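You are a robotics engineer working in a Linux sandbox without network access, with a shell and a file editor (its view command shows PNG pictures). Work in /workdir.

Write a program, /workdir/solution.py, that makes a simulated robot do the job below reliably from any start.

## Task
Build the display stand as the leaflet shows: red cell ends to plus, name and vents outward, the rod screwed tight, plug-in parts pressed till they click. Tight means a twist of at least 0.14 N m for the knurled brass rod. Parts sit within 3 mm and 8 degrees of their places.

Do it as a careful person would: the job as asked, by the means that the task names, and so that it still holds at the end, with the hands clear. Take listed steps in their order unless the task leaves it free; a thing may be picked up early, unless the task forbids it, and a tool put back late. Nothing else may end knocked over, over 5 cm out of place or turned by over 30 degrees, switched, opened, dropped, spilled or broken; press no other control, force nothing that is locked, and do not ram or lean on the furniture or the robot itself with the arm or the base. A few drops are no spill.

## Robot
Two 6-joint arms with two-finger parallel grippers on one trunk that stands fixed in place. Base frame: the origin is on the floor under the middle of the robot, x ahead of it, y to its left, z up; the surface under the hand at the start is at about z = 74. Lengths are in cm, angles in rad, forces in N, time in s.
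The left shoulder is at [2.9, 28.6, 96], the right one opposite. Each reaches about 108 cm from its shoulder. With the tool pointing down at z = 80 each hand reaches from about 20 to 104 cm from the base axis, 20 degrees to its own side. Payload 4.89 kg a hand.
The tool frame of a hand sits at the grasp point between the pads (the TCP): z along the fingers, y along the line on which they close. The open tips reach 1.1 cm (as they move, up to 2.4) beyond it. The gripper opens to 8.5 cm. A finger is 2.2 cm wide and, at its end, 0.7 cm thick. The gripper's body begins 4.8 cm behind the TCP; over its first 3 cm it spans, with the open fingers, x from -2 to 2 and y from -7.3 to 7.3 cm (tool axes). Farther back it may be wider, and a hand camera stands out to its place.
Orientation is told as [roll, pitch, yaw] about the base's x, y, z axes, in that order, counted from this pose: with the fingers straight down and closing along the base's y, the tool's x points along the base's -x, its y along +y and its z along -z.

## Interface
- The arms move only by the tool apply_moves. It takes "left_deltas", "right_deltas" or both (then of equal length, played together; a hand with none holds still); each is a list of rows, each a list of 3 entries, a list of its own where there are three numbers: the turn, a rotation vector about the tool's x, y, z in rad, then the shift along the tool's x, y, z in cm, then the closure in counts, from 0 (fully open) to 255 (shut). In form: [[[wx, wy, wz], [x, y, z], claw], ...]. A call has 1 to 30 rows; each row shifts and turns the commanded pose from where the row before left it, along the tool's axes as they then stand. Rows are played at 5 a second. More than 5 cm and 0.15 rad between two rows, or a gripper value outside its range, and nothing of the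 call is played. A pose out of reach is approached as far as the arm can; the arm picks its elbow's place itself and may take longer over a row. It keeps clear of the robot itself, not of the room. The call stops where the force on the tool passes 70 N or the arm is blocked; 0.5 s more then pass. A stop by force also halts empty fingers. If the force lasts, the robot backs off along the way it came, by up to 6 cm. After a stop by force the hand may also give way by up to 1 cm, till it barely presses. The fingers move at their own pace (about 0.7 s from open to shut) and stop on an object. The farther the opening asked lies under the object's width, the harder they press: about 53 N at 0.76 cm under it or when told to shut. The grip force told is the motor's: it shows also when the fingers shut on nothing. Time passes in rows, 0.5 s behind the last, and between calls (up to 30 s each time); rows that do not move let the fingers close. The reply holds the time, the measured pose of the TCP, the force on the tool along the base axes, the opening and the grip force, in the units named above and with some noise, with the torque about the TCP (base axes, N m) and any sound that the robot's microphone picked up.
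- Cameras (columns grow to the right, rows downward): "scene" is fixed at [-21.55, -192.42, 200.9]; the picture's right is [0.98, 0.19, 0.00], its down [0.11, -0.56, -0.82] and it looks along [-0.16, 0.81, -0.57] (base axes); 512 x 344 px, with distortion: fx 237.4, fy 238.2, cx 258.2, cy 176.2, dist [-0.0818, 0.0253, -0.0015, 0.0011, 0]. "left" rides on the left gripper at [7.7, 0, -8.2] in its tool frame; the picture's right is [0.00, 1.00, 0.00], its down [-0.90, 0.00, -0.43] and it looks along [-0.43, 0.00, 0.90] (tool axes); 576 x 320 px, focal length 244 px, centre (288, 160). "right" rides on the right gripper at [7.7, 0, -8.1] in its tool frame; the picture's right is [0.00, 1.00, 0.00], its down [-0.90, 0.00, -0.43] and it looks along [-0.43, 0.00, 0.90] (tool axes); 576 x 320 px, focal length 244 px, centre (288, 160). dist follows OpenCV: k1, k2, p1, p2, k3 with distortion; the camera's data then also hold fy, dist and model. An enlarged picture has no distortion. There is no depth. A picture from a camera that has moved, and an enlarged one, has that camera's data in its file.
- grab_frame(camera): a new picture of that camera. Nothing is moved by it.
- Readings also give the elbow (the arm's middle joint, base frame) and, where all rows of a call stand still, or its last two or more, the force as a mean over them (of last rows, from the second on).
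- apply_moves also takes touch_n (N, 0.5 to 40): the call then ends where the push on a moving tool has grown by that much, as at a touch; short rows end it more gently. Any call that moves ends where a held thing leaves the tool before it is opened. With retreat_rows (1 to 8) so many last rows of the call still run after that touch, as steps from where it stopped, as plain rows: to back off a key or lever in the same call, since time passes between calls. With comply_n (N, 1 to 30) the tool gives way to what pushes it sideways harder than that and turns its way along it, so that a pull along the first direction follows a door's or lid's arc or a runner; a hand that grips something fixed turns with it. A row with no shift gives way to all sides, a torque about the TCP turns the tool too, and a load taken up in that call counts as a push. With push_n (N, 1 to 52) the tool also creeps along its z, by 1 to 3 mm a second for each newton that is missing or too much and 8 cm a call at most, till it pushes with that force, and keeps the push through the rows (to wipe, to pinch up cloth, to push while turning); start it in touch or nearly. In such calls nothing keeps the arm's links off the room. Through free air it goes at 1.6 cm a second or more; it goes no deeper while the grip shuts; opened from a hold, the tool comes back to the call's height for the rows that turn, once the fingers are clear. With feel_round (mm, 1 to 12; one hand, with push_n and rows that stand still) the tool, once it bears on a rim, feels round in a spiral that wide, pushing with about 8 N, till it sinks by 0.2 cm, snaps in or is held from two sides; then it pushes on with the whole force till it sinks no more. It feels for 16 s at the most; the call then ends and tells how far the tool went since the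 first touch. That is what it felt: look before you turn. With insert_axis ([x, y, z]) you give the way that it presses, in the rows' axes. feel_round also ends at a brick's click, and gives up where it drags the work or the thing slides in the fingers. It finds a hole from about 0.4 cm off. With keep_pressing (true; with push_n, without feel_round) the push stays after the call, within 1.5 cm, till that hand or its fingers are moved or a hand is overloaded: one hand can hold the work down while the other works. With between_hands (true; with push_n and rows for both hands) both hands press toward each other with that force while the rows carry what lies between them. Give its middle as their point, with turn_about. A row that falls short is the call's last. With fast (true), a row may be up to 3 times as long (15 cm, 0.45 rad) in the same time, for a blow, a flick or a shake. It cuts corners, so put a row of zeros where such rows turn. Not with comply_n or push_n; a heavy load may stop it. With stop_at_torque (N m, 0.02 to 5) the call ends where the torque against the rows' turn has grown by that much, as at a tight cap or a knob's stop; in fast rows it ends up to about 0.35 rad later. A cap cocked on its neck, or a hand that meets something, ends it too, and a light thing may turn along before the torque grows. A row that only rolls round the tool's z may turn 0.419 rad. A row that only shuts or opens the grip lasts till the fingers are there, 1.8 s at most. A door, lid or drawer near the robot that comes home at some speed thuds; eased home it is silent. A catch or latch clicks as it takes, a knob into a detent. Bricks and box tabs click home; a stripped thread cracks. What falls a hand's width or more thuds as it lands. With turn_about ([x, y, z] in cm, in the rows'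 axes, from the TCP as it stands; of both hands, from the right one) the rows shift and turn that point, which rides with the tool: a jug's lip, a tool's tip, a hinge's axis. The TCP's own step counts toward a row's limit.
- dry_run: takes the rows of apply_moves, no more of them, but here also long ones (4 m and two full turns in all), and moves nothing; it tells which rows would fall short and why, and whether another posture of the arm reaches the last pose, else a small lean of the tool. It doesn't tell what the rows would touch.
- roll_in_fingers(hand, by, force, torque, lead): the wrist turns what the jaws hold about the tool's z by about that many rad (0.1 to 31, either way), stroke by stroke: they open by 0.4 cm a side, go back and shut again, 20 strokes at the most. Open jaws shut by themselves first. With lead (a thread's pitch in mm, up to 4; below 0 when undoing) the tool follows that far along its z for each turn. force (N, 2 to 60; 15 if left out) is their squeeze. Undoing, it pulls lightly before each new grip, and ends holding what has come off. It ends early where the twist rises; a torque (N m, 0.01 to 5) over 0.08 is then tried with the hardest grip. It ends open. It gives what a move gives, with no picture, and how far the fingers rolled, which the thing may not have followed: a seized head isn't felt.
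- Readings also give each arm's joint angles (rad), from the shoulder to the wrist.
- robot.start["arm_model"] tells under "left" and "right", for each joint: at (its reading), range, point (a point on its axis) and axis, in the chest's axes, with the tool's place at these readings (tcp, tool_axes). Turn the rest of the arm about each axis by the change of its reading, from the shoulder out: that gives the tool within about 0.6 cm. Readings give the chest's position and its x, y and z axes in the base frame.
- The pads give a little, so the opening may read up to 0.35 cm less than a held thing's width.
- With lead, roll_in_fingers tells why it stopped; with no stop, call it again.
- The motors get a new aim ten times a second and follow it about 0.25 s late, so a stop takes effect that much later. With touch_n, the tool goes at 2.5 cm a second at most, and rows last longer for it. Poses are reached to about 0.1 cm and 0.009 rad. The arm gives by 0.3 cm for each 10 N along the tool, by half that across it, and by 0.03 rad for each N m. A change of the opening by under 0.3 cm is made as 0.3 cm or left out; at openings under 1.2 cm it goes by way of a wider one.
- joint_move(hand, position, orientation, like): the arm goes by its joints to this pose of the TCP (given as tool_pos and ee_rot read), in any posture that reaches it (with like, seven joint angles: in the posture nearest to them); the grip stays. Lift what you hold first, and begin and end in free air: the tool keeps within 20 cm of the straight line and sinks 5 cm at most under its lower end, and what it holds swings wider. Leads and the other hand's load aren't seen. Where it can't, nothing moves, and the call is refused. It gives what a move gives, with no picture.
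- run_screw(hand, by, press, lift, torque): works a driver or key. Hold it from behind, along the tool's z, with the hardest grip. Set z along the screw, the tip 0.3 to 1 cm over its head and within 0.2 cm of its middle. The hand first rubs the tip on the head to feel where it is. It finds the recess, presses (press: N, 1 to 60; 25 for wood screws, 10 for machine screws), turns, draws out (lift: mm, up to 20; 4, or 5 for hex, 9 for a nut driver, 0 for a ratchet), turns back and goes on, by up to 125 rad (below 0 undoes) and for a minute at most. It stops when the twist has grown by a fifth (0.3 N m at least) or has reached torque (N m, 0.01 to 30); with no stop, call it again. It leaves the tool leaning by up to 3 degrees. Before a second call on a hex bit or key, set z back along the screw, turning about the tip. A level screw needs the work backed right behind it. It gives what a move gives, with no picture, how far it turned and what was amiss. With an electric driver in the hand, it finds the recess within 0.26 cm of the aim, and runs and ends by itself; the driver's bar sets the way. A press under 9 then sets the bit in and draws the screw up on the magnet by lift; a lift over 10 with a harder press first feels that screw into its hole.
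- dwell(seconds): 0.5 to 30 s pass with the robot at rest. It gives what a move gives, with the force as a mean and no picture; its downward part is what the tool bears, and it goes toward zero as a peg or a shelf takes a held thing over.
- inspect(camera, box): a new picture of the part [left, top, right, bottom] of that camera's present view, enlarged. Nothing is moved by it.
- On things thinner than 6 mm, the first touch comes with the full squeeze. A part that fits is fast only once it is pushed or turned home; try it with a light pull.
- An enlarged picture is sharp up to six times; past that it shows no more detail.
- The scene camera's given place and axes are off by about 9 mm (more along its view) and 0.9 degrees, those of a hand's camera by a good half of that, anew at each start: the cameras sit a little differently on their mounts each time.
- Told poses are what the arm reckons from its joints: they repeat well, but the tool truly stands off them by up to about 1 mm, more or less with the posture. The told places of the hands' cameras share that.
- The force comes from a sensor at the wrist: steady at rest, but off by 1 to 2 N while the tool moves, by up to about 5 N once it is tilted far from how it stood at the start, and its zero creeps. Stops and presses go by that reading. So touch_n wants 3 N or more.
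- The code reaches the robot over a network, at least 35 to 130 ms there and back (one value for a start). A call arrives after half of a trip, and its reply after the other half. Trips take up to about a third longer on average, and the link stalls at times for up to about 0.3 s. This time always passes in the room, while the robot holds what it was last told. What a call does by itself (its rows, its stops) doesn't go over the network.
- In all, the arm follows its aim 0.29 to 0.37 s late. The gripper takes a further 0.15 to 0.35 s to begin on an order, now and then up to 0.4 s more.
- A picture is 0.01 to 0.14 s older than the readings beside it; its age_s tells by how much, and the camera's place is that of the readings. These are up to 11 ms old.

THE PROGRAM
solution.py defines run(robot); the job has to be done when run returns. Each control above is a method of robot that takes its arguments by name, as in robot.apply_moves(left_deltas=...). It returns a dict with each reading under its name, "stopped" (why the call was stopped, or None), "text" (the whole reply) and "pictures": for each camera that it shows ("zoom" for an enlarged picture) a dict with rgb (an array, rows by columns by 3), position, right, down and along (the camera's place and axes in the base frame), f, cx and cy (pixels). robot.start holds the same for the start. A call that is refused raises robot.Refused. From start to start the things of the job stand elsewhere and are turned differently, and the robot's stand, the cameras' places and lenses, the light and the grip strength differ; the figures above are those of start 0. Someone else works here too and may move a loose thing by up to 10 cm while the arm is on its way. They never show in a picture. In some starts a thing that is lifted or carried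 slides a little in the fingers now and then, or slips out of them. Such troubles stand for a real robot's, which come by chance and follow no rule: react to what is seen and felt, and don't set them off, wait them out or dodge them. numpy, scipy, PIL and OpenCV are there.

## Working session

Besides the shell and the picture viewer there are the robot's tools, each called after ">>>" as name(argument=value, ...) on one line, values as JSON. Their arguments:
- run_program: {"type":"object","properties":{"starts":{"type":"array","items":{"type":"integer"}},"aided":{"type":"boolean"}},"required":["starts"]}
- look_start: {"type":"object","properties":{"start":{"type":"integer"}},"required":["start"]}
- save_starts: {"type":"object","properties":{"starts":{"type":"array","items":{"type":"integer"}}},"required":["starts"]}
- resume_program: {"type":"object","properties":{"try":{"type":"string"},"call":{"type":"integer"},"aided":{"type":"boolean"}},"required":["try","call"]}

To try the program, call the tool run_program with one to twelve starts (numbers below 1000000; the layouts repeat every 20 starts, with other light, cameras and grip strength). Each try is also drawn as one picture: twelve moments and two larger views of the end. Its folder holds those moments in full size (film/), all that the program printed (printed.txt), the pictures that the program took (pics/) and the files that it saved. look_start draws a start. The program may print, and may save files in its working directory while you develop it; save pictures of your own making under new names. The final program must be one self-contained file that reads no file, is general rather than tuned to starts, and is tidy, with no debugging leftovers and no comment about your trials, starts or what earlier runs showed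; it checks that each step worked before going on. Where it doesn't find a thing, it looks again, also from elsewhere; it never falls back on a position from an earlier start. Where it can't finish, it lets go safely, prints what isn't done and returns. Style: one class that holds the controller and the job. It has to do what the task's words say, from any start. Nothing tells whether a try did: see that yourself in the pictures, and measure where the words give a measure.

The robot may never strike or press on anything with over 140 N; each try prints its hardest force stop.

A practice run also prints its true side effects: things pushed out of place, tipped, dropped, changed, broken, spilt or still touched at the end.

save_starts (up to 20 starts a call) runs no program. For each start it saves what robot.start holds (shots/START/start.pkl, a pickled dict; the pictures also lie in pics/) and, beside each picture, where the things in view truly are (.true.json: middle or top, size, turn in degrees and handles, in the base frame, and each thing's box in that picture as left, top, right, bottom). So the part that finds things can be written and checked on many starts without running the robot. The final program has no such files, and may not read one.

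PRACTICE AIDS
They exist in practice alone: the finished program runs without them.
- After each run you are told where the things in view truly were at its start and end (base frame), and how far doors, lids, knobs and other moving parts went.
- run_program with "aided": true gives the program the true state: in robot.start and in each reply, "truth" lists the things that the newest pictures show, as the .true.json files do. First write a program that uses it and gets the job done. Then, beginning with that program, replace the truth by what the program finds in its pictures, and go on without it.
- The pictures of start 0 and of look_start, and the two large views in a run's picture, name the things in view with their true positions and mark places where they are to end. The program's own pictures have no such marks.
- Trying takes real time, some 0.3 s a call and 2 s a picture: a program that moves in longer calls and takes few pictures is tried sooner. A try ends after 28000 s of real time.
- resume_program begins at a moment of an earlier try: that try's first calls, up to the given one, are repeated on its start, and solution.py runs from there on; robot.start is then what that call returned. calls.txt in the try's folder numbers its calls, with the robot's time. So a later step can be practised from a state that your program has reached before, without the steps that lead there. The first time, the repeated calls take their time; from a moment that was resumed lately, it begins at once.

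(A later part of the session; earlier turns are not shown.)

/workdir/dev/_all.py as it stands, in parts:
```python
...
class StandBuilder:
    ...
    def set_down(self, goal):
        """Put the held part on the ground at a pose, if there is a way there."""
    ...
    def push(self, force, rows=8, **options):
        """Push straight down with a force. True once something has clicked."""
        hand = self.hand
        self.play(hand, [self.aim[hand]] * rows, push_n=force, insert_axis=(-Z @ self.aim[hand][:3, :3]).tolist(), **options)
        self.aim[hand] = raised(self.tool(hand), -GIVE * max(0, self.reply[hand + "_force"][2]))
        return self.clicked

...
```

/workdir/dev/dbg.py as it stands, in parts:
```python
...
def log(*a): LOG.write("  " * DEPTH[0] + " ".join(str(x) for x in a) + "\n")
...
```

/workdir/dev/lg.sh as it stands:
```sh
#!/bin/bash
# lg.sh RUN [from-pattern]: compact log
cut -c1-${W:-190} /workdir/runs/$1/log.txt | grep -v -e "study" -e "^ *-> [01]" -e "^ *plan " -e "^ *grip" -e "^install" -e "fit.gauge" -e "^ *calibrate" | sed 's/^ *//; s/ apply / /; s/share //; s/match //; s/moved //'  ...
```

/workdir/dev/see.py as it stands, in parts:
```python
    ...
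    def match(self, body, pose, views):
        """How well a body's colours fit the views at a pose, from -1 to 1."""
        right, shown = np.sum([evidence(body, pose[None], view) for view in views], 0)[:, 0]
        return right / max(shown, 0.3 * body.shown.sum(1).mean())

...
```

>>> run_program(starts=[27,33,22,20,21,23,24,25,26,30,31,38], aided=true)

```text
start 27: the program ran to its end; ended at 1345 s after 614 calls; force stops 0; side effects: none; picture: runs/019_start27/film.png
truly, at the start (base frame, cm): name panel middle [62.0, 32.5, 77.1], turned -90.0 degrees; vent panel middle [67.0, 32.5, 77.1], turned -90.0 degrees; end panel middle [72.0, 38.0, 77.1], turned -90.0 degrees; end panel middle [72.0, 26.5, 77.1], turned -90.0 degrees; stand lid middle [66.5, -19.5, 75.8], turned -90.0 degrees; brass flange middle [55.0, -10.0, 75.4], turned -90.0 degrees; green cell middle [46.2, 10.9, 75.6], turned -147.0 degrees; green cell middle [51.9, 31.0, 75.6], turned -90.0 degrees; dimmer board middle [40.5, 40.4, 75.6], turned -58.0 degrees; orange relay middle [63.0, 48.9, 74.7], turned -174.0 degrees; knurled brass rod middle [56.9, -16.1, 75.8], turned 12.0 degrees; padded rod head middle [55.6, -27.3, 75.8], turned 171.0 degrees; dimmer knob middle [46.3, -6.9, 75.7], turned 107.0 degrees; stand floor middle [57.0, 7.0, 79.4], turned -90.0 degrees; blue t-shirt middle [74.8, 62.3, 78.4], its own corners (two of the hem, then the upper outer ends) [[74.0, 71.7, 74.3], [76.6, 61.3, 74.2], [61.9, 70.4, 75.2], [80.7, 69.2, 74.1]], the middle of its top edge [71.6, 51.3, 74.5], 12% lying open; blue project board middle [59.5, 7.0, 74.9], turned -90.0 degrees
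truly, at the end (base frame, cm): name panel middle [52.2, 7.0, 78.1], turned -90.0 degrees; vent panel middle [61.8, 7.0, 78.1], turned -90.0 degrees; end panel middle [57.0, 16.6, 78.1], turned 180.0 degrees; end panel middle [57.1, -2.6, 78.1], turned 180.0 degrees; stand lid middle [57.0, 7.0, 81.2], turned -90.0 degrees; green cell middle [55.2, 12.5, 77.0], turned -90.0 degrees; green cell middle [59.0, 12.5, 77.0], turned -90.0 degrees; dimmer board middle [57.1, 1.0, 79.0], turned -89.0 degrees; orange relay middle [57.1, -0.5, 77.5], turned -90.0 degrees; knurled brass rod middle [57.1, 7.0, 88.1], turned 52.0 degrees; padded rod head middle [57.1, 7.0, 93.1], turned -174.0 degrees
The stand is built.
real 1982s

start 33: the program ran to its end; ended at 1016 s after 498 calls; force stops 0; side effects: none; picture: runs/019_start33/film.png
truly, at the start (base frame, cm): ballast weight middle [50.0, 21.4, 75.7], turned 173.0 degrees; name panel middle [67.0, 27.5, 77.1], turned -90.0 degrees; vent panel middle [72.0, 27.5, 77.1], turned -90.0 degrees; end panel middle [77.0, 33.0, 77.1], turned -90.0 degrees; end panel middle [77.0, 21.5, 77.1], turned -90.0 degrees; stand lid middle [71.5, -24.5, 75.8], turned -90.0 degrees; brass flange middle [60.0, -15.0, 75.4], turned -90.0 degrees; green cell middle [52.4, 5.2, 75.6], turned -122.0 degrees; green cell middle [52.1, 13.8, 75.6], turned 1.0 degrees; dimmer board middle [45.1, 36.4, 75.5], turned -60.0 degrees; orange relay middle [65.9, 39.3, 75.7], turned -36.0 degrees; knurled brass rod middle [60.9, -38.9, 75.4], turned -116.0 degrees; padded rod head middle [61.6, -30.7, 75.8], turned 77.0 degrees; stand floor middle [62.0, 2.0, 79.4], turned -90.0 degrees; blue project board middle [64.5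, 2.0, 74.9], turned -90.0 degrees; stand leaflet middle [92.4, 0.1, 87.3], turned -90.0 degrees
truly, at the end (base frame, cm): ballast weight middle [62.1, 2.0, 76.7], turned 98.0 degrees; name panel middle [57.3, 2.0, 78.1], turned -90.0 degrees; vent panel middle [66.9, 2.1, 78.1], turned -90.0 degrees; end panel middle [62.0, 11.6, 78.1], turned 0.0 degrees; end panel middle [62.0, -7.6, 78.1], turned -180.0 degrees; stand lid middle [62.0, 2.0, 81.2], turned -90.0 degrees; green cell middle [60.2, 7.5, 77.0], turned -90.0 degrees; green cell middle [64.0, 7.5, 77.0], turned -89.0 degrees; dimmer board middle [62.1, -4.0, 79.0], turned -89.0 degrees; orange relay middle [62.1, -5.5, 77.5], turned 91.0 degrees; knurled brass rod middle [62.1, 2.0, 88.1], turned 36.0 degrees; padded rod head middle [62.1, 2.0, 93.1], turned 75.0 degrees; dimmer knob middle [62.1, -2.7, 81.8], turned 162.0 degrees
The stand is built.
real 1557s

start 22: the program ran to its end; ended at 1038 s after 484 calls; force stops 0; side effects: none; picture: runs/019_start22/film.png
truly, at the start (base frame, cm): ballast weight middle [45.6, -5.3, 74.8], turned 47.0 degrees; name panel middle [72.0, 22.5, 77.1], turned -90.0 degrees; vent panel middle [77.0, 22.5, 77.1], turned -90.0 degrees; end panel middle [82.0, 28.0, 77.1], turned -90.0 degrees; end panel middle [82.0, 16.5, 77.1], turned -90.0 degrees; stand lid middle [76.5, -29.5, 75.8], turned -90.0 degrees; brass flange middle [65.0, -20.0, 75.4], turned -90.0 degrees; green cell middle [63.6, 15.5, 75.6], turned 43.0 degrees; green cell middle [47.0, 20.5, 74.7], turned -26.0 degrees; dimmer board middle [63.8, 28.5, 76.0], turned 38.0 degrees; orange relay middle [75.3, 34.3, 75.7], turned -129.0 degrees; knurled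 brass rod middle [65.0, -27.0, 79.8], turned -90.0 degrees; padded rod head middle [66.7, -38.8, 75.8], turned -113.0 degrees; dimmer knob middle [45.5, -19.3, 74.8], turned 123.0 degrees; stand floor middle [67.0, -3.0, 79.4], turned -90.0 degrees; blue project board middle [69.5, -3.0, 74.9], turned -90.0 degrees
truly, at the end (base frame, cm): ballast weight middle [67.0, -3.0, 76.7], turned -7.0 degrees; name panel middle [62.3, -3.0, 78.1], turned -90.0 degrees; vent panel middle [71.9, -3.1, 78.1], turned -90.0 degrees; end panel middle [67.1, 6.6, 78.1], turned 180.0 degrees; end panel middle [67.0, -12.6, 78.1], turned 0.0 degrees; stand lid middle [67.0, -3.0, 81.2], turned -90.0 degrees; brass flange middle [67.1, -3.0, 82.6], turned -142.0 degrees; green cell middle [65.2, 2.5, 77.0], turned -90.0 degrees; green cell middle [69.0, 2.5, 77.0], turned -90.0 degrees; dimmer board middle [67.0, -9.0, 79.0], turned -90.0 degrees; orange relay middle [67.0, -10.5, 77.5], turned 89.0 degrees; knurled brass rod middle [67.1, -3.0, 88.1], turned -156.0 degrees; padded rod head middle [67.1, -3.0, 93.1], turned -118.0 degrees; dimmer knob middle [67.1, -7.7, 81.8], turned 40.0 degrees
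The stand is built.
real 1604s

start 20: the program ran to its end; ended at 1386 s after 643 calls; force stops 0; side effects: none; picture: runs/019_start20/film.png
truly, at the start (base frame, cm): ballast weight middle [60.6, -4.8, 75.7], turned -97.0 degrees; name panel middle [77.0, 22.5, 77.1], turned -90.0 degrees; vent panel middle [82.0, 22.5, 77.1], turned -90.0 degrees; end panel middle [87.0, 28.0, 77.1], turned -90.0 degrees; end panel middle [87.0, 16.5, 77.1], turned -90.0 degrees; stand lid middle [83.1, -34.2, 75.8], turned -110.0 degrees; brass flange middle [70.0, -20.0, 75.4], turned -90.0 degrees; green cell middle [62.2, 11.8, 75.6], turned 53.0 degrees; green cell middle [66.9, 21.0, 75.6], turned -90.0 degrees; dimmer board middle [56.2, 22.3, 75.5], turned -68.0 degrees; orange relay middle [89.9, 34.7, 75.7], turned -14.0 degrees; knurled brass rod middle [68.8, -38.8, 75.8], turned 4.0 degrees; padded rod head middle [71.2, -31.8, 75.8], turned -154.0 degrees; dimmer knob middle [63.1, -23.5, 75.7], turned 113.0 degrees; stand floor middle [72.0, -3.0, 79.4], turned -90.0 degrees; blue project board middle [74.5, -3.0, 74.9], turned -90.0 degrees
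truly, at the end (base frame, cm): ballast weight middle [72.1, -3.0, 76.7], turned -167.0 degrees; name panel middle [67.3, -3.0, 78.1], turned -90.0 degrees; vent panel middle [76.9, -2.9, 78.1], turned -90.0 degrees; end panel middle [72.0, 6.6, 78.1], turned 0.0 degrees; end panel middle [72.2, -12.6, 78.1], turned 0.0 degrees; stand lid middle [72.1, -3.0, 81.2], turned -90.0 degrees; brass flange middle [72.2, -3.0, 82.6], turned -91.0 degrees; green cell middle [74.0, 2.5, 77.0], turned -90.0 degrees; green cell middle [70.2, 2.5, 77.0], turned -90.0 degrees; dimmer board middle [72.1, -9.0, 79.0], turned -90.0 degrees; orange relay middle [72.1, -10.5, 77.5], turned -91.0 degrees; knurled brass rod middle [72.1, -3.0, 88.1], turned 101.0 degrees; padded rod head middle [72.1, -3.0, 93.1], turned -153.0 degrees; dimmer knob middle [72.1, -7.7, 81.8], turned 9.0 degrees
Trouble: the weight slipped out of the fingers.
The stand is built.
real 2233s

start 21: the program ran to its end; ended at 951 s after 474 calls; force stops 0; side effects: none; picture: runs/019_start21/film.png
truly, at the start (base frame, cm): ballast weight middle [52.1, -8.2, 75.3], turned 123.0 degrees; name panel middle [72.0, 27.5, 77.1], turned -90.0 degrees; vent panel middle [77.0, 27.5, 77.1], turned -90.0 degrees; end panel middle [82.0, 33.0, 77.1], turned -90.0 degrees; end panel middle [82.0, 21.5, 77.1], turned -90.0 degrees; stand lid middle [76.5, -24.5, 75.8], turned -90.0 degrees; brass flange middle [65.0, -15.0, 75.4], turned -90.0 degrees; green cell middle [54.2, -0.4, 75.6], turned 133.0 degrees; green cell middle [49.8, 28.0, 74.7], turned 171.0 degrees; dimmer board middle [63.0, 34.0, 76.0], turned 175.0 degrees; orange relay middle [69.2, 41.4, 75.7], turned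 62.0 degrees; knurled brass rod middle [65.3, -26.5, 75.8], turned 8.0 degrees; padded rod head middle [65.3, -33.8, 75.8], turned 105.0 degrees; dimmer knob middle [55.6, -19.9, 75.7], turned 89.0 degrees
truly, at the end (base frame, cm): ballast weight middle [67.1, 2.0, 76.7], turned 64.0 degrees; name panel middle [62.3, 1.9, 78.1], turned -90.0 degrees; vent panel middle [71.8, 2.0, 78.1], turned -90.0 degrees; end panel middle [67.1, 11.6, 78.1], turned 0.0 degrees; end panel middle [67.1, -7.6, 78.1], turned 0.0 degrees; stand lid middle [67.0, 2.0, 81.2], turned -89.0 degrees; brass flange middle [67.1, 2.0, 82.6], turned -143.0 degrees; green cell middle [65.2, 7.5, 77.0], turned -89.0 degrees; green cell middle [69.0, 7.5, 77.0], turned -90.0 degrees; dimmer board middle [67.1, -4.0, 79.0], turned -91.0 degrees; orange relay middle [67.0, -5.5, 77.5], turned 90.0 degrees; knurled brass rod middle [67.1, 2.0, 88.1], turned 111.0 degrees; padded rod head middle [67.1, 2.0, 93.1], turned 106.0 degrees; dimmer knob middle [67.1, -2.7, 81.8], turned 17.0 degrees
The stand is built.
real 1522s

start 23: the program ran to its end; ended at 1102 s after 518 calls; force stops 0; side effects: none; picture: runs/019_start23/film.png
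truly, at the start (base frame, cm): ballast weight middle [48.6, -6.2, 75.7], turned 73.0 degrees; name panel middle [67.0, 22.5, 77.1], turned -90.0 degrees; vent panel middle [72.0, 22.5, 77.1], turned -90.0 degrees; end panel middle [77.0, 28.0, 77.1], turned -90.0 degrees; end panel middle [77.0, 16.5, 77.1], turned -90.0 degrees; stand lid middle [71.5, -29.5, 75.8], turned -90.0 degrees; brass flange middle [60.0, -20.0, 75.4], turned -90.0 degrees; green cell middle [41.9, 20.5, 74.7], turned -170.0 degrees; green cell middle [57.5, 15.3, 75.6], turned -132.0 degrees; dimmer board middle [44.8, 32.5, 75.1], turned -81.0 degrees; orange relay middle [65.5, 39.3, 74.7], turned -7.0 degrees; knurled brass rod middle [60.0, -27.0, 79.8], turned -90.0 degrees; padded rod head middle [62.9, -35.8, 75.8], turned 101.0 degrees; stand floor middle [62.0, -3.0, 79.4], turned -90.0 degrees; blue project board middle [64.5, -3.0, 74.9], turned -90.0 degrees; stand leaflet middle [92.8, -1.6, 87.3], turned -89.0 degrees
truly, at the end (base frame, cm): ballast weight middle [62.0, -3.0, 76.7], turned 134.0 degrees; name panel middle [57.3, -3.1, 78.1], turned -90.0 degrees; vent panel middle [66.9, -3.0, 78.1], turned -90.0 degrees; end panel middle [62.1, 6.5, 78.1], turned 180.0 degrees; end panel middle [62.1, -12.6, 78.1], turned 0.0 degrees; stand lid middle [62.1, -3.1, 81.2], turned -90.0 degrees; brass flange middle [62.1, -3.1, 82.6], turned -41.0 degrees; green cell middle [60.2, 2.5, 77.0], turned -89.0 degrees; green cell middle [64.0, 2.5, 77.0], turned -90.0 degrees; dimmer board middle [62.1, -9.0, 79.0], turned -90.0 degrees; orange relay middle [62.1, -10.5, 77.5], turned -90.0 degrees; knurled brass rod middle [62.1, -3.0, 88.1], turned -149.0 degrees; padded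 rod head middle [62.1, -3.0, 93.1], turned 98.0 degrees; dimmer knob middle [62.1, -7.7, 81.8], turned -37.0 degrees
The stand is built.
real 1742s

start 24: the program ran to its end; ended at 1092 s after 516 calls; force stops 0; side effects: none; picture: runs/019_start24/film.png
truly, at the start (base frame, cm): ballast weight middle [52.3, -1.7, 75.7], turned 105.0 degrees; name panel middle [67.0, 17.5, 77.1], turned -90.0 degrees; vent panel middle [72.0, 17.5, 77.1], turned -90.0 degrees; end panel middle [77.0, 23.0, 77.1], turned -90.0 degrees; end panel middle [77.0, 11.5, 77.1], turned -90.0 degrees; stand lid middle [76.6, -42.1, 75.8], turned 157.0 degrees; brass flange middle [60.0, -25.0, 75.4], turned -90.0 degrees; green cell middle [45.0, 16.7, 74.7], turned -130.0 degrees; green cell middle [51.3, -10.7, 75.6], turned -81.0 degrees; dimmer board middle [50.4, 27.9, 75.9], turned 82.0 degrees; orange relay middle [61.0, 25.5, 75.7], turned -90.0 degrees; knurled brass rod middle [55.6, -47.2, 75.5], turned -85.0 degrees; padded rod head middle [65.0, -22.2, 75.8], turned 93.0 degrees; dimmer knob middle [47.8, -28.3, 75.4], turned -15.0 degrees; stand floor middle [62.0, -8.0, 79.4], turned -90.0 degrees; blue project board middle [64.5, -8.0, 74.9], turned -90.0 degrees
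truly, at the end (base frame, cm): ballast weight middle [62.0, -8.0, 76.7], turned 164.0 degrees; name panel middle [57.3, -7.9, 78.1], turned -90.0 degrees; vent panel middle [66.9, -8.0, 78.1], turned -90.0 degrees; end panel middle [62.1, 1.6, 78.1], turned 0.0 degrees; end panel middle [62.2, -17.6, 78.1], turned 0.0 degrees; stand lid middle [62.1, -8.0, 81.2], turned -90.0 degrees; brass flange middle [62.2, -8.0, 82.6], turned -38.0 degrees; green cell middle [64.0, -2.5, 77.0], turned -90.0 degrees; green cell middle [60.2, -2.5, 77.0], turned -90.0 degrees; dimmer board middle [62.1, -14.0, 79.0], turned -90.0 degrees; orange relay middle [62.2, -15.5, 77.5], turned 90.0 degrees; knurled brass rod middle [62.1, -8.0, 88.1], turned 27.0 degrees; padded rod head middle [62.1, -8.0, 93.1], turned 170.0 degrees; dimmer knob middle [62.1, -12.7, 81.8], turned -67.0 degrees
The stand is built.
real 1732s

start 25: the program ran to its end; ended at 1036 s after 503 calls; force stops 0; side effects: none; picture: runs/019_start25/film.png
truly, at the start (base frame, cm): ballast weight middle [54.4, 16.8, 75.7], turned 31.0 degrees; name panel middle [67.0, 27.5, 77.1], turned -90.0 degrees; vent panel middle [72.0, 27.5, 77.1], turned -90.0 degrees; end panel middle [77.0, 33.0, 77.1], turned -90.0 degrees; end panel middle [77.0, 21.5, 77.1], turned -90.0 degrees; stand lid middle [73.1, -31.0, 75.8], turned 77.0 degrees; brass flange middle [60.0, -15.0, 75.4], turned -90.0 degrees; green cell middle [56.9, 26.0, 75.6], turned -90.0 degrees; dimmer board middle [51.6, 34.2, 76.0], turned -176.0 degrees; orange relay middle [71.7, 40.5, 75.7], turned 142.0 degrees; knurled brass rod middle [56.9, -36.0, 75.8], turned 156.0 degrees; padded rod head middle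 [62.7, -33.7, 75.8], turned 94.0 degrees; dimmer knob middle [51.6, -27.9, 75.7], turned 92.0 degrees; stand floor middle [62.0, 2.0, 79.4], turned -90.0 degrees; blue project board middle [64.5, 2.0, 74.9], turned -90.0 degrees; blue t-shirt middle [79.8, 57.3, 78.4], its own corners (two of the hem, then the upper outer ends) [[79.0, 66.7, 74.3], [81.6, 56.3, 74.2], [66.9, 65.4, 75.2], [85.7, 64.2, 74.1]], the middle of its top edge [76.6, 46.3, 74.5], 12% lying open
truly, at the end (base frame, cm): ballast weight middle [62.1, 2.0, 76.7], turned 97.0 degrees; name panel middle [57.3, 1.9, 78.1], turned -90.0 degrees; vent panel middle [66.8, 2.0, 78.1], turned -90.0 degrees; end panel middle [62.0, 11.6, 78.1], turned -180.0 degrees; end panel middle [62.1, -7.6, 78.1], turned 0.0 degrees; stand lid middle [62.0, 1.9, 81.2], turned -90.0 degrees; brass flange middle [62.0, 2.0, 82.6], turned -40.0 degrees; green cell middle [63.9, 7.5, 77.0], turned -90.0 degrees; dimmer board middle [62.1, -4.0, 79.0], turned -90.0 degrees; orange relay middle [62.1, -5.5, 77.5], turned -90.0 degrees; knurled brass rod middle [62.1, 2.0, 88.1], turned -127.0 degrees; padded rod head middle [62.1, 2.0, 93.1], turned 85.0 degrees; dimmer knob middle [62.1, -2.7, 81.8], turned 20.0 degrees
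Trouble: the dimmer slipped out of the fingers.
The stand is built.
real 1637s

start 26: the program ran to its end; ended at 1246 s after 655 calls; force stops 0; side effects: none; picture: runs/019_start26/film.png
truly, at the start (base frame, cm): ballast weight middle [60.8, -6.9, 75.7], turned -70.0 degrees; name panel middle [77.0, 27.5, 77.1], turned -90.0 degrees; vent panel middle [82.0, 27.5, 77.1], turned -90.0 degrees; end panel middle [87.0, 33.0, 77.1], turned -90.0 degrees; end panel middle [87.0, 21.5, 77.1], turned -90.0 degrees; stand lid middle [81.5, -24.5, 75.8], turned -90.0 degrees; brass flange middle [70.0, -15.0, 75.4], turned -90.0 degrees; green cell middle [69.3, 17.4, 75.6], turned 6.0 degrees; green cell middle [47.7, 21.1, 74.7], turned 17.0 degrees; dimmer board middle [61.1, 35.6, 76.0], turned -166.0 degrees; orange relay middle [75.9, 40.7, 75.7], turned 77.0 degrees; knurled brass rod middle [72.5, -33.8, 75.8], turned -111.0 degrees; padded rod head middle [71.6, -23.0, 75.8], turned -115.0 degrees; stand floor middle [72.0, 2.0, 79.4], turned -90.0 degrees; blue project board middle [74.5, 2.0, 74.9], turned -90.0 degrees; blue t-shirt middle [89.8, 57.3, 78.4], its own corners (two of the hem, then the upper outer ends) [[89.0, 66.7, 74.3], [91.6, 56.3, 74.2], [76.9, 65.4, 75.2], [95.7, 64.2, 74.1]], the middle of its top edge [86.6, 46.3, 74.5], 12% lying open
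truly, at the end (base frame, cm): ballast weight middle [72.0, 1.9, 76.7], turned -123.0 degrees; name panel middle [67.2, 2.0, 78.1], turned -90.0 degrees; vent panel middle [76.8, 2.0, 78.1], turned -90.0 degrees; end panel middle [71.9, 11.5, 78.1], turned -180.0 degrees; end panel middle [72.0, -7.7, 78.1], turned 0.0 degrees; stand lid middle [72.0, 1.9, 81.2], turned -90.0 degrees; brass flange middle [72.0, 1.9, 82.6], turned -138.0 degrees; green cell middle [73.9, 7.4, 77.0], turned -90.0 degrees; dimmer board middle [72.1, -4.1, 79.0], turned -90.0 degrees; orange relay middle [72.1, -5.6, 77.6], turned 90.0 degrees; knurled brass rod middle [72.0, 1.9, 88.1], turned -138.0 degrees; padded rod head middle [76.3, 0.4, 81.8], turned 60.0 degrees; dimmer knob middle [72.1, -2.8, 81.8], turned 143.0 degrees
Stopped: the head is nowhere to be seen.
Not fitted: head.
real 1948s

start 30: the program ran to its end; ended at 1010 s after 481 calls; force stops 0; side effects: none; picture: runs/019_start30/film.png
truly, at the start (base frame, cm): ballast weight middle [56.7, 2.5, 75.7], turned -72.0 degrees; name panel middle [72.0, 22.5, 77.1], turned -90.0 degrees; vent panel middle [77.0, 22.5, 77.1], turned -90.0 degrees; end panel middle [82.0, 28.0, 77.1], turned -90.0 degrees; end panel middle [82.0, 16.5, 77.1], turned -90.0 degrees; stand lid middle [76.5, -29.5, 75.8], turned -90.0 degrees; brass flange middle [65.0, -20.0, 75.4], turned -90.0 degrees; green cell middle [55.8, 13.9, 75.6], turned -116.0 degrees; green cell middle [61.3, 14.6, 75.6], turned 75.0 degrees; dimmer board middle [49.0, 26.4, 75.1], turned -173.0 degrees; orange relay middle [73.6, 34.7, 75.7], turned -147.0 degrees; knurled brass rod middle [67.8, -34.0, 76.1], turned -41.0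 degrees; padded rod head middle [61.5, -37.2, 75.8], turned -161.0 degrees; stand floor middle [67.0, -3.0, 79.4], turned -90.0 degrees; blue project board middle [69.5, -3.0, 74.9], turned -90.0 degrees
truly, at the end (base frame, cm): ballast weight middle [67.1, -3.1, 76.7], turned -150.0 degrees; name panel middle [62.3, -3.1, 78.1], turned -90.0 degrees; vent panel middle [71.9, -3.1, 78.1], turned -90.0 degrees; end panel middle [67.0, 6.6, 78.1], turned 0.0 degrees; end panel middle [67.1, -12.6, 78.1], turned 0.0 degrees; stand lid middle [67.0, -3.0, 81.2], turned -90.0 degrees; brass flange middle [67.1, -3.0, 82.6], turned -94.0 degrees; green cell middle [69.0, 2.5, 77.0], turned -90.0 degrees; green cell middle [65.2, 2.5, 77.0], turned -90.0 degrees; dimmer board middle [67.1, -9.0, 79.0], turned -90.0 degrees; orange relay middle [67.1, -10.5, 77.5], turned -90.0 degrees; knurled brass rod middle [67.1, -3.0, 88.1], turned -151.0 degrees; padded rod head middle [67.1, -3.0, 93.1], turned -151.0 degrees; dimmer knob middle [67.1, -7.7, 81.8], turned 126.0 degrees
The stand is built.
real 1531s

start 31: the program ran to its end; ended at 1176 s after 583 calls; force stops 0; side effects: none; picture: runs/019_start31/film.png
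truly, at the start (base frame, cm): ballast weight middle [51.4, -10.8, 75.7], turned 37.0 degrees; name panel middle [67.0, 17.5, 77.1], turned -90.0 degrees; vent panel middle [72.0, 17.5, 77.1], turned -90.0 degrees; end panel middle [77.0, 23.0, 77.1], turned -90.0 degrees; end panel middle [77.0, 11.5, 77.1], turned -90.0 degrees; stand lid middle [72.3, -44.3, 75.8], turned 89.0 degrees; brass flange middle [60.0, -25.0, 75.4], turned -90.0 degrees; green cell middle [51.0, 3.0, 75.6], turned 116.0 degrees; orange relay middle [70.1, 33.8, 74.7], turned -160.0 degrees; knurled brass rod middle [62.5, -34.5, 75.8], turned -43.0 degrees; padded rod head middle [61.1, -39.2, 75.8], turned -63.0 degrees; dimmer knob middle [49.7, -36.9, 75.7], turned -166.0 degrees; stand floor middle [62.0, -8.0, 79.4], turned -90.0 degrees; blue project board middle [64.5, -8.0, 74.9], turned -90.0 degrees; stand leaflet middle [92.1, -6.6, 87.3], turned -89.0 degrees; blue t-shirt middle [79.8, 47.3, 78.4], its own corners (two of the hem, then the upper outer ends) [[79.0, 56.7, 74.3], [81.6, 46.3, 74.2], [66.9, 55.4, 75.2], [85.7, 54.2, 74.1]], the middle of its top edge [76.6, 36.3, 74.5], 12% lying open
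truly, at the end (base frame, cm): ballast weight middle [62.1, -8.1, 76.7], turned -37.0 degrees; name panel middle [57.3, -8.1, 78.1], turned -90.0 degrees; vent panel middle [66.9, -8.0, 78.1], turned -90.0 degrees; end panel middle [62.0, 1.6, 78.1], turned -180.0 degrees; end panel middle [62.0, -17.7, 78.1], turned 0.0 degrees; stand lid middle [62.1, -8.1, 81.2], turned -90.0 degrees; brass flange middle [62.1, -8.0, 82.6], turned -87.0 degrees; green cell middle [60.1, -2.5, 77.0], turned -90.0 degrees; orange relay middle [62.0, -15.6, 77.6], turned -90.0 degrees; knurled brass rod middle [62.1, -8.0, 88.1], turned 63.0 degrees; padded rod head middle [62.1, -8.0, 93.1], turned -64.0 degrees; dimmer knob middle [62.1, -12.7, 81.8], turned 0.0 degrees
Trouble: the knob slipped out of the fingers.
The stand is built.
real 1802s

start 38: the program ran to its end; ended at 1398 s after 666 calls; force stops 0; side effects: none; picture: runs/019_start38/film.png
truly, at the start (base frame, cm): ballast weight middle [48.7, 17.5, 75.7], turned -102.0 degrees; name panel middle [62.0, 27.5, 77.1], turned -90.0 degrees; vent panel middle [67.0, 27.5, 77.1], turned -90.0 degrees; end panel middle [72.0, 33.0, 77.1], turned -90.0 degrees; end panel middle [72.0, 21.5, 77.1], turned -90.0 degrees; stand lid middle [65.8, -26.5, 75.8], turned 93.0 degrees; brass flange middle [55.0, -15.0, 75.4], turned -90.0 degrees; green cell middle [39.2, 17.4, 74.7], turned 149.0 degrees; orange relay middle [63.5, 40.4, 75.7], turned -72.0 degrees; knurled brass rod middle [56.0, -37.1, 75.6], turned -162.0 degrees; padded rod head middle [51.9, -35.9, 75.8], turned 51.0 degrees; dimmer knob middle [44.1, -23.7, 75.7], turned 17.0 degrees; stand floor middle [57.0, 2.0,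 79.4], turned -90.0 degrees; blue project board middle [59.5, 2.0, 74.9], turned -90.0 degrees; blue t-shirt middle [74.8, 57.3, 78.4], its own corners (two of the hem, then the upper outer ends) [[74.0, 66.7, 74.3], [76.6, 56.3, 74.2], [61.9, 65.4, 75.2], [80.7, 64.2, 74.1]], the middle of its top edge [71.6, 46.3, 74.5], 12% lying open; stand leaflet middle [88.0, 2.0, 87.3], turned -90.0 degrees
truly, at the end (base frame, cm): ballast weight middle [57.1, 2.0, 76.7], turned -38.0 degrees; name panel middle [52.3, 2.1, 78.1], turned -90.0 degrees; vent panel middle [61.9, 2.0, 78.1], turned -90.0 degrees; end panel middle [57.1, 11.6, 78.1], turned 180.0 degrees; end panel middle [57.1, -7.6, 78.1], turned 180.0 degrees; stand lid middle [57.0, 2.0, 81.2], turned -90.0 degrees; orange relay middle [57.1, -5.5, 77.5], turned 89.0 degrees; knurled brass rod middle [57.0, 2.0, 88.1], turned 53.0 degrees; padded rod head middle [57.1, 2.0, 93.1], turned 59.0 degrees; dimmer knob middle [57.0, -2.7, 81.8], turned -53.0 degrees
The stand is built.
real 2074s
```

```bash
cd /workdir/dev && cat > sm.sh <<'E'
#!/bin/bash
# sm.sh RUN: events per try
for d in /workdir/runs/$1*; do echo "== $(basename $d): $(grep -a -e '^ *after' -e SLIP -e INJECTED -e FAILED -e '^ *drag' -e '^ *hand_over' -e '^ *let_go' -e '^ *fasten' -e '^ *find_stand' -e '^ *set_down' -e Traceback $d/log.txt | sed 's/^ *//; s/ @[0-9]*//; s/ true.*//; s/ fast.*//; s/^after /./; s/ height -\?0.[01][0-9]*//; s/ height None/?/; s/^set_down.*/dn/; s/ panel/P/; s/ cell/C/; s/ height /^/' | awk '{if($0 ~ /^\.[a-zA-Z]*$/ && prev ~ /^\.[a-zA-Z]*$/) {prev=$0; next}; prev=$0; printf "%s; ", $0}')"; done
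E
chmod +x sm.sh; ./sm.sh 019; W=170 ./lg.sh 019_start26 "found head" | head -50
```

```text
== 019_start20: SLIP weight [-11.4 -1.8 4.8]; .weight^6.767; .weight; dn; .dimmer?; dn; .dimmer?; .dimmer; dn; .rod?; .rod; .knob^-0.445; dn; .knob?; .knob; 
== 019_start21: .weight; dn; .dimmer?; .dimmer; dn; .rod?; .rod; 
== 019_start22: .weight; dn; .dimmer?; dn; .dimmer?; .dimmer; 
== 019_start23: .weight^6.879; .weight; dn; .dimmer?; dn; .dimmer?; .dimmer; dn; .relay?; .relay; 
== 019_start24: .weight; dn; .dimmer?; .dimmer; .lid^2.457; .lid; dn; .rod?; .rod; 
== 019_start25: .weight; dn; SLIP dimmer [-12.6 24.9 6.4]; dn; .dimmer?; .dimmer; .leftP^0.697; .leftP; dn; .rod?; .rod; 
== 019_start26: .weight; dn; .dimmer?; .dimmer; dn; .rod?; .rod; .head?; .head?; 
== 019_start27: .weight; dn; .dimmer?; dn; .dimmer?; .dimmer?; dn; .dimmer?; .dimmer; dn; .relay?; dn; .relay?; dn; .relay?; dn; .relay?; .relay; dn; .rod?; .rod; 
== 019_start30: .weight; dn; .dimmer?; .dimmer; .nameP^0.572; .nameP; dn; .rod?; .rod; 
== 019_start31: .weight?; .weight; dn; .dimmer?; dn; .dimmer?; .dimmer; dn; .relay?; dn; .relay?; .relay; .lid^2.348; .lid; dn; .rod?; .rod; SLIP knob [-3.1 -10.8 9.5]; .knob; 
== 019_start33: .weight^6.854; .weight; dn; .dimmer?; dn; .dimmer?; .dimmer; dn; .rod?; .rod; 
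== 019_start38: .weight; .dimmer?; .dimmer?; dn; .dimmer?; dn; .dimmer?; .dimmer?; dn; .dimmer?; .dimmer; .ventP^0.568; .ventP; .flange?; .flange; dn; .rod?; .rod; 
found head <[71.53 -22.92 74.82] 0> height None true[.07 -.08 .08] tilt0
fit[glance] head #552 0.82 0.85 [.006 -.031 -.001] [-. -. -.002]
fit[glance] head #555 0.78 0.77 [-.037 .017 -.001] [-. . -.003]
weigh head #558 0.66 0.72 [-. .05 .] [-. -. .] true[.09 -.12 .08] tilt0
insert head @558
weigh head #560 0.60 0.50 [-.01 . .] [-. -. .] true[.1 -.08 -.01] tilt0
fit[refit] stand #561 0.84 -0.81 [.278 -.039 .001] [-. -. .002]
fit[refit] rod #562 0.41 0.79 [-.153 .095 .] [. . .]
settle x1 off [-. -. .04] rot [.003 -.005 -.003] p[72.4 1.78 96.15]
#564 t1118 r n12 push4 comp1 p[72.45 1.79 95.6] f[-0.5, -1.4, 4.2] w2.4 
#565 t1120 r n8 push20 p[72.45 1.79 95.6] f[-3.2, -2.3, 20.7] w2.4 
#566 t1123 r n8 push35 p[72.74 1.73 94.62] f[4.9, -2.6, 30.0] w2.36 
#567 t1125 r n8 push50 p[72.77 1.6 88.9] f[9.4, -3.6, 6.3] w2.32 
fit[glance] head #571 0.09 -0.96 [-. .002 .] [. -. .]
after head height None fast False true[8.34 -.28 -11.67] tilt0
-> -0.02 <[68.7 1.58 83.69] 91> 8s
fit[identify] head #588 0.68 0.84 [.006 -.004 .002] [. . .007]
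found head <[80.77 1.51 74.83] 0> height None true[.13 -.11 .07] tilt0
fit[glance] head #591 0.85 0.61 [.069 -.028 -.] [. -. .001]
fit[glance] head #594 0.83 0.48 [.008 -.028 -.001] [. -. .]
weigh head #597 0.81 0.47 [.02 -.04 -.06] [-. . .] true[.1 -.08 .13] tilt0
insert head @597
weigh head #600 0.63 0.36 [-.02 .01 .02] [. -. .] true[.11 -.14 .07] tilt0
fit[refit] stand #601 0.83 -0.81 [.004 .014 .001] [. -. -.001]
fit[refit] rod #602 0.33 0.58 [.064 -.028 -.] [-. -. .]
settle x4 off [-.04 .03 -.02] rot [.002 .001 .001] p[72.14 1.87 96.24]
#607 t1190 r n12 push4 comp1 p[72.15 1.89 95.66] f[-1.5, -0.1, 3.9] w2.4 
#608 t1192 r n8 push20 p[72.14 1.89 95.66] f[-3.5, -1.8, 20.0] w2.4 
#609 t1194 r n8 push35 p[72.39 1.78 94.96] f[3.8, -2.6, 33.2] w2.36 
#610 t1197 r n8 push50 p[72.39 1.67 88.95] f[9.2, -2.5, 4.5] w2.32 
fit[glance] head #614 0.12 -0.97 [.011 -.003 .] [. . .]
after head height None fast False true[3.75 -1.24 -5.55] tilt180
END
```

```bash
cd /workdir/dev && x(){ echo "=== $1"; W=150 ./lg.sh 019_start$1 "$2" | sed -n "1,/$3/p" | head -${4:-30}; }; x 23 "found weight" "after weight"; x 33 "found weight" "after weight"; x 20 "insert weight" "after weight" 50; x 31 "found weight" "after weight"
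```

```text
=== 23
found weight <[48.6 -6.24 74.88] 0> height None true[-. .04 .02] tilt0
fit[glance] weight #55 0.73 0.35 [.013 .01 -.002] [-. . -.001]
fit[glance] weight #58 0.75 0.38 [-.025 -. -.003] [-. . -.001]
weigh weight #61 0.73 0.15 [.01 -. -.01] [. -. .] true[-. .02 -.03] tilt0
insert weight @61
weigh weight #63 0.73 -0.42 [.02 .04 -.01] [-. -. .] true[-.04 .03 .03] tilt0
fit[refit] stand #64 0.87 0.76 [.012 .001 -.014] [-. . .001]
settle x1 off [-.03 -.01 .04] rot [.004 . .004] p[61.59 -3.79 87.17]
#66 t125 r n30 push6 comp1 p[61.66 -3.74 85.12] f[0.8, 0.4, 4.0] w4.0 
#67 t132 r n30 push6 comp1 p[61.66 -3.74 85.12] f[0.5, 0.1, 6.2] w4.0 
#68 t139 r n30 push8 comp1 p[61.67 -3.74 85.12] f[0.3, 0.3, 6.3] w4.0 
after weight height 6.879 fast False true[-.09 .02 4.69] tilt0
=== 33
found weight <[49.97 21.39 74.88] 0> height None true[.03 .01 .01] tilt0
fit[glance] weight #56 1.00 0.77 [-.008 .011 -.] [-. -. .001]
fit[glance] weight #59 0.94 0.23 [.02 -.016 .001] [. -. .001]
weigh weight #62 0.91 0.64 [.03 .02 -.01] [. -. -.] true[-.01 -.01 .04] tilt0
insert weight @62
weigh weight #64 0.85 0.28 [.01 -.03 -.03] [. -. .] true[.02 -.01 .06] tilt0
fit[refit] stand #65 0.79 0.48 [-.008 .008 -.008] [-. -. -.001]
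settle x1 off [.01 .01 .02] rot [-. -. .001] p[62.45 1.14 87.48]
#67 t124 l n30 push6 comp1 p[62.46 1.17 85.38] f[-0.4, 0.2, 4.8] w4.01 
#68 t130 l n30 push6 comp1 p[62.47 1.17 85.38] f[-0.1, 0.2, 4.7] w4.01 
#69 t137 l n30 push8 comp1 p[62.45 1.16 85.38] f[1.3, 0.0, 6.5] w4.01 
after weight height 6.854 fast False true[.03 -.02 4.79] tilt0
=== 20
insert weight @76
weigh weight #78 0.96 0.82 [-. -. .] [. -. .] true[-.03 -.05 -.11] tilt0
fit[refit] stand #79 0.83 0.39 [.024 .027 -.01] [. -. -.001]
settle x1 off [.01 -.02 .] rot [-.001 .003 .003] p[72.64 -3.86 87.47]
#81 t167 r n30 push6 comp1 p[72.61 -3.88 85.45] f[-0.3, 0.0, 4.1] w3.96 
#82 t174 r n30 push6 comp1 p[72.62 -3.89 85.45] f[0.1, -0.1, 4.3] w3.96 
#83 t181 r n30 push8 comp1 p[72.61 -3.89 85.45] f[2.5, -0.2, 5.4] w3.96 
after weight height 6.767 fast False true[.07 -.06 4.72] tilt0
=== 31
found weight <[51.38 -10.78 74.89] 0> height None true[.02 -.02 .01] tilt0
fit[glance] weight #55 0.02 -1.00 [.018 .007 .] [-. . -.]
-> False 13s
after weight height None fast False true[1.52 4.08 .01] tilt0
```

```bash
cd /workdir/dev && x(){ echo "=== $1"; W=150 ./lg.sh 019_start$1 "$2" | sed -n "1,/$3/p" | head -${4:-30}; }; x 24 "found lid" "found flange"; x 31 "found lid" "found flange"; x 20 "found knob" "after knob"; x 38 "found flange" "after flange"
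```

```text
=== 24
found lid <[76.62 -42.07 74.91] 0> height None true[-.02 -.03 -.01] tilt0
fit[refit] stand #347 0.85 0.25 [-.006 -.037 .004] [. -. -.]
fit[glance] lid #350 0.97 0.54 [.013 .031 -.002] [-. . -.002]
fit[glance] lid #353 0.87 0.51 [-.014 -.005 -.003] [. -. -.003]
weigh lid #356 0.89 0.48 [-.04 . -.] [. -. .] true[-.02 -.01 .05] tilt0
insert lid @356
weigh lid #358 0.94 0.57 [-. .02 .01] [. -.01 .] true[.06 .02 .] tilt0
settle x5 off [-.06 -.03 .] rot [.002 -.004 -.006] p[62.08 -7.95 87.45]
#364 t663 r n30 push6 comp1 p[62.07 -7.92 85.34] f[0.0, 1.6, 4.8] w4.8 
#365 t668 r n23 push6 comp1 p[62.07 -7.94 85.34] f[-0.6, 1.1, 5.0] w4.8 
#366 t673 r n23 push8 comp1 p[62.07 -7.94 85.34] f[-0.7, 1.3, 6.9] w4.8 
after lid height 2.457 fast False true[.04 .24 4.62] tilt0
fit[identify] lid #375 0.98 0.67 [-. -.001 -.001] [-. . .]
found lid <[62.09 -8.03 80.29] 0> height -0.032 true[.01 .03 .01] tilt0
after lid height -0.032 fast False true[.01 .03 .01] tilt0
fit[identify] flange #381 0.93 0.66 [. .001 -.] [-. . .001]
found flange <[60. -24.98 74.94] 0> height None true[-. -.02 -.1] tilt0
=== 31
found lid <[72.31 -44.28 74.85] 0> height None true[-.01 -.02 .05] tilt0
fit[refit] stand #388 0.76 0.21 [.021 .019 -.012] [-. . -.001]
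fit[glance] lid #391 0.94 0.58 [-.008 -.043 -.001] [. -. -.001]
fit[glance] lid #394 0.90 0.59 [-.005 .001 -.002] [. -. .005]
weigh lid #397 0.93 0.48 [-.01 .01 -.08] [-. -. -.] true[-.01 .01 .04] tilt0
insert lid @397
weigh lid #399 0.96 0.67 [-.01 -.01 -.01] [-. -. .] true[-.04 .03 .11] tilt0
settle x1 off [.01 .02 -.05] rot [-.003 -.003 .002] p[62.04 -7.98 87.56]
#401 t737 r n30 push6 comp1 p[62.13 -7.98 85.36] f[-1.3, -0.4, 4.9] w4.8 
#402 t742 r n22 push6 comp1 p[62.13 -7.98 85.36] f[-1.2, -0.1, 4.9] w4.8 
#403 t747 r n22 push8 comp1 p[62.13 -7.97 85.36] f[-2.2, -0.7, 9.4] w4.8 
after lid height 2.348 fast False true[. -.03 4.83] tilt0
fit[identify] lid #412 0.95 0.71 [-. .001 -.] [. . -.]
found lid <[62.09 -8.04 80.25] 0> height -0.073 true[.01 -.06 .05] tilt0
after lid height -0.073 fast False true[.01 -.06 .05] tilt0
fit[identify] flange #418 0.83 0.69 [-. -. .] [. -. .001]
found flange <[59.99 -24.99 74.91] 0> height None true[.01 -.01 -.07] tilt0
=== 20
found knob <[63.17 -23.49 74.84] 0> height None true[-.07 -.01 .06] tilt0
fit[glance] knob #454 0.46 0.83 [.03 .046 .] [. . -.002]
fit[glance] knob #457 0.44 0.86 [.032 .014 .] [. . -.001]
weigh knob #460 0.41 -0.02 [. -.01 .01] [-. . .] true[-.1 -.05 .12] tilt0
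insert knob @460
weigh knob #462 0.43 -0.70 [-.13 -.02 .02] [. -. -.] true[.12 .11 .12] tilt1
fit[refit] stand #463 0.00 -0.77 [. . .] [. . -.]
fit[refit] lid #464 1.00 0.32 [-.06 .005 -.003] [. . .006]
fit[refit] dimmer #465 0.59 -0.92 [-.004 .063 .] [-. -. .]
settle x1 off [. .05 -.05] rot [-.006 .007 .001] p[72.25 -7.61 85.46]
#467 t1024 r n12 push4 comp1 p[72.23 -7.56 84.78] f[-0.1, -0.2, 4.6] w2.41 
#468 t1026 r n8 push20 p[72.25 -7.55 84.78] f[-3.7, -1.9, 20.6] w2.41 
#469 t1028 r n8 push35 p[72.3 -7.49 84.64] f[-7.0, -3.1, 34.1] w2.41 
#470 t1031 r n8 push50 p[72.11 -7.37 83.32] f[-16.8, -0.3, 50.4] w2.38 
fit[glance] knob #474 0.19 0.02 [.033 .003 -.] [-. . .004]
after knob height -0.445 fast False true[.02 .11 .91] tilt30
=== 38
found flange <[55.05 -14.98 74.96] 0> height None true[-.05 -.02 -.12] tilt0
fit[glance] flange #463 0.07 -1.00 [-.047 -.03 -.] [. -. -.]
-> False 9s
after flange height None fast False true[-5.75 .38 -.12] tilt0
```

```bash
cd /workdir/dev && cat > st1.py <<'E'
import re,glob,sys,collections
E={'front cell':1.1,'back cell':1.1,'dimmer':.7,'relay':.55,'knob':.8,'head':.75,'name panel':4.4,'vent panel':4.4,'left panel':4.4,'right panel':4.4,'weight':8.05,'lid':3.65,'flange':1.85,'rod':.75}
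out=collections.defaultdict(list)
for f in sorted(sum((glob.glob(f'/workdir/runs/{r}*/log.txt') for r in sys.argv[1].split(',')),[])):
    cur=None
    for l in open(f):
        m=re.match(r' *insert (.*) @',l)
        if m: name=m[1]
        m=re.match(r' *settle .* p\[\S+ +\S+ +(\S+)\]',l)
        if m: z0=float(m[1])-E[name]-.6; cur=[f.split('start')[1].split('/')[0]+':']; out[name].append(cur); continue
        m=re.match(r' *#\d+ t\d+ apply . n\d+ push(\d+)(.*?) p\[\S+ +\S+ +(\S+)\] f\[(\S+), (\S+), (\S+)\]',l)
        if m and cur is not None: cur.append(f"{'F' if 'feel' in m[2] else ''}{float(m[3])-z0:.2f}".replace('0.','.')+('*' if 'snap' in l else ''))
        if re.match(r' *after',l): cur=None
for n in sys.argv[2:] or out: print(n,' '.join(c[0]+'/'.join(c[1:]) for c in out[n.replace('_',' ')]))
E
python3 st1.py 019
```

```text
weight 20:6.63/6.63/6.63 21:1.19/.09 22:1.56/.05 23:6.60/6.60/6.60 24:6.60/6.59/.52/.03 25:6.61/6.61/5.88/-.00 26:6.57/6.57/1.13/.03 27:1.40/.04 30:1.09/.01 31:2.67/.02 33:6.55/6.55/6.55 38:5.23/-.01
front cell 20:.54/-.04* 21:.68/.16* 22:.57/-.02* 23:1.06/-.03* 24:.68/.06* 25:.66/.09* 26:.66/.10* 27:.57/.03* 30:.89/.08* 31:.66/.08* 33:.82/.06* 38:.58/.03*
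back cell 20:.60/.03* 21:.54/-.03* 22:.59/.04* 23:.66/.03* 24:.59/.02* 25:.58/.01* 26:.61/.05* 27:.71/.08* 30:.68/.09* 31:.60/-.04* 33:.56/-.05* 38:.56/.03*
dimmer 20:.24/.23/.11* 21:.17/.15/.06* 22:.19/.17/.07* 23:.21/.17/.06* 24:.95/.95/.95/.94 24:.98/.98/.97/.97/F.17* 25:.08/.06/-.07* 26:.18/.16/.06* 27:.22/.20/.09* 30:.21/.17/.06* 31:.02/-.08* 33:.15/.02* 38:.10/-.03*
relay 20:.67/.49/.00* 21:.61/.37/.00* 22:.54/.37/-.09* 23:.58/.13/-.00* 24:.58/.27/-.02* 25:.58/.42/-.02* 26:.63/.47/.03* 27:.60/.36/-.00* 30:.68/.50/.08* 31:.52/.08/-.03* 33:.63/.29/.03* 38:.62/.29/.05*
name panel 20:.09 21:.02 22:.06 23:.01 24:.02 25:-.06 26:.01 27:-.07 30:.33/.32/.32 31:.08 33:.04 38:.08
vent panel 20:.01 21:-.02 22:-.05 23:.12 24:.06 25:-.05 26:.84/.02 27:-.01 30:.23 31:.07 33:.05 38:.32/.32/.32
left panel 20:.03 21:-.01 22:-.01 23:.08 24:.01 25:.39/.40/.39 26:1.89/.04 27:.00 30:.58/.01 31:.01 33:.17 38:-.08
right panel 20:-.02 21:-.03 22:.02 23:.05 24:.00 25:.01 26:1.38/-.03 27:.05 30:.06 31:-.01 33:.28/.01 38:.13
lid 20:2.13/2.13/.44/-.04 21:.03 22:-.01 23:2.13/2.13/1.16/-.04 24:2.14/2.14/2.14 25:1.56/.06 26:2.15/-.02 27:-.07 30:-.06 31:2.05/2.05/2.05 33:.00 38:-.01
flange 20:.00 21:-.01 22:.40/.04 23:.04 24:.09 25:.25 26:-.01 27:.03 30:-.03 31:-.08 33:.03 38:-.07
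rod 20:.54 21:.73 22:.61 23:.61 24:.61 25:.65 26:.66 27:.64 30:.62 31:.58 33:.67 38:.64
knob 20:.72/.72/.58/-.74 20:.08/-.06* 21:.07/-.08* 22:.04/-.04/-.16* 23:.77/.16/.06* 24:.16/.01* 25:.94/-.01* 26:.64/.64/.64/.63 26:.58/.58/.57/.57/F-.22* 27:.08/-.04* 30:.13/.11/-.01* 31:.17/.15/.07* 33:.27/.24/.15* 38:.17/.06*
head 20:.71/.40/-.31* 21:.69/.36/-.54* 22:.59/-.05* 23:.71/.30/-.21* 24:.69/.44/-.36* 25:.73/.40/-.19* 26:.80/.80/-.18/-5.90 26:.77/.77/.07/-5.94 27:.66/.35/-.27* 30:.63/-.03* 31:.58/-.07* 33:.57/-.05* 38:.62/.31/-.55*
```

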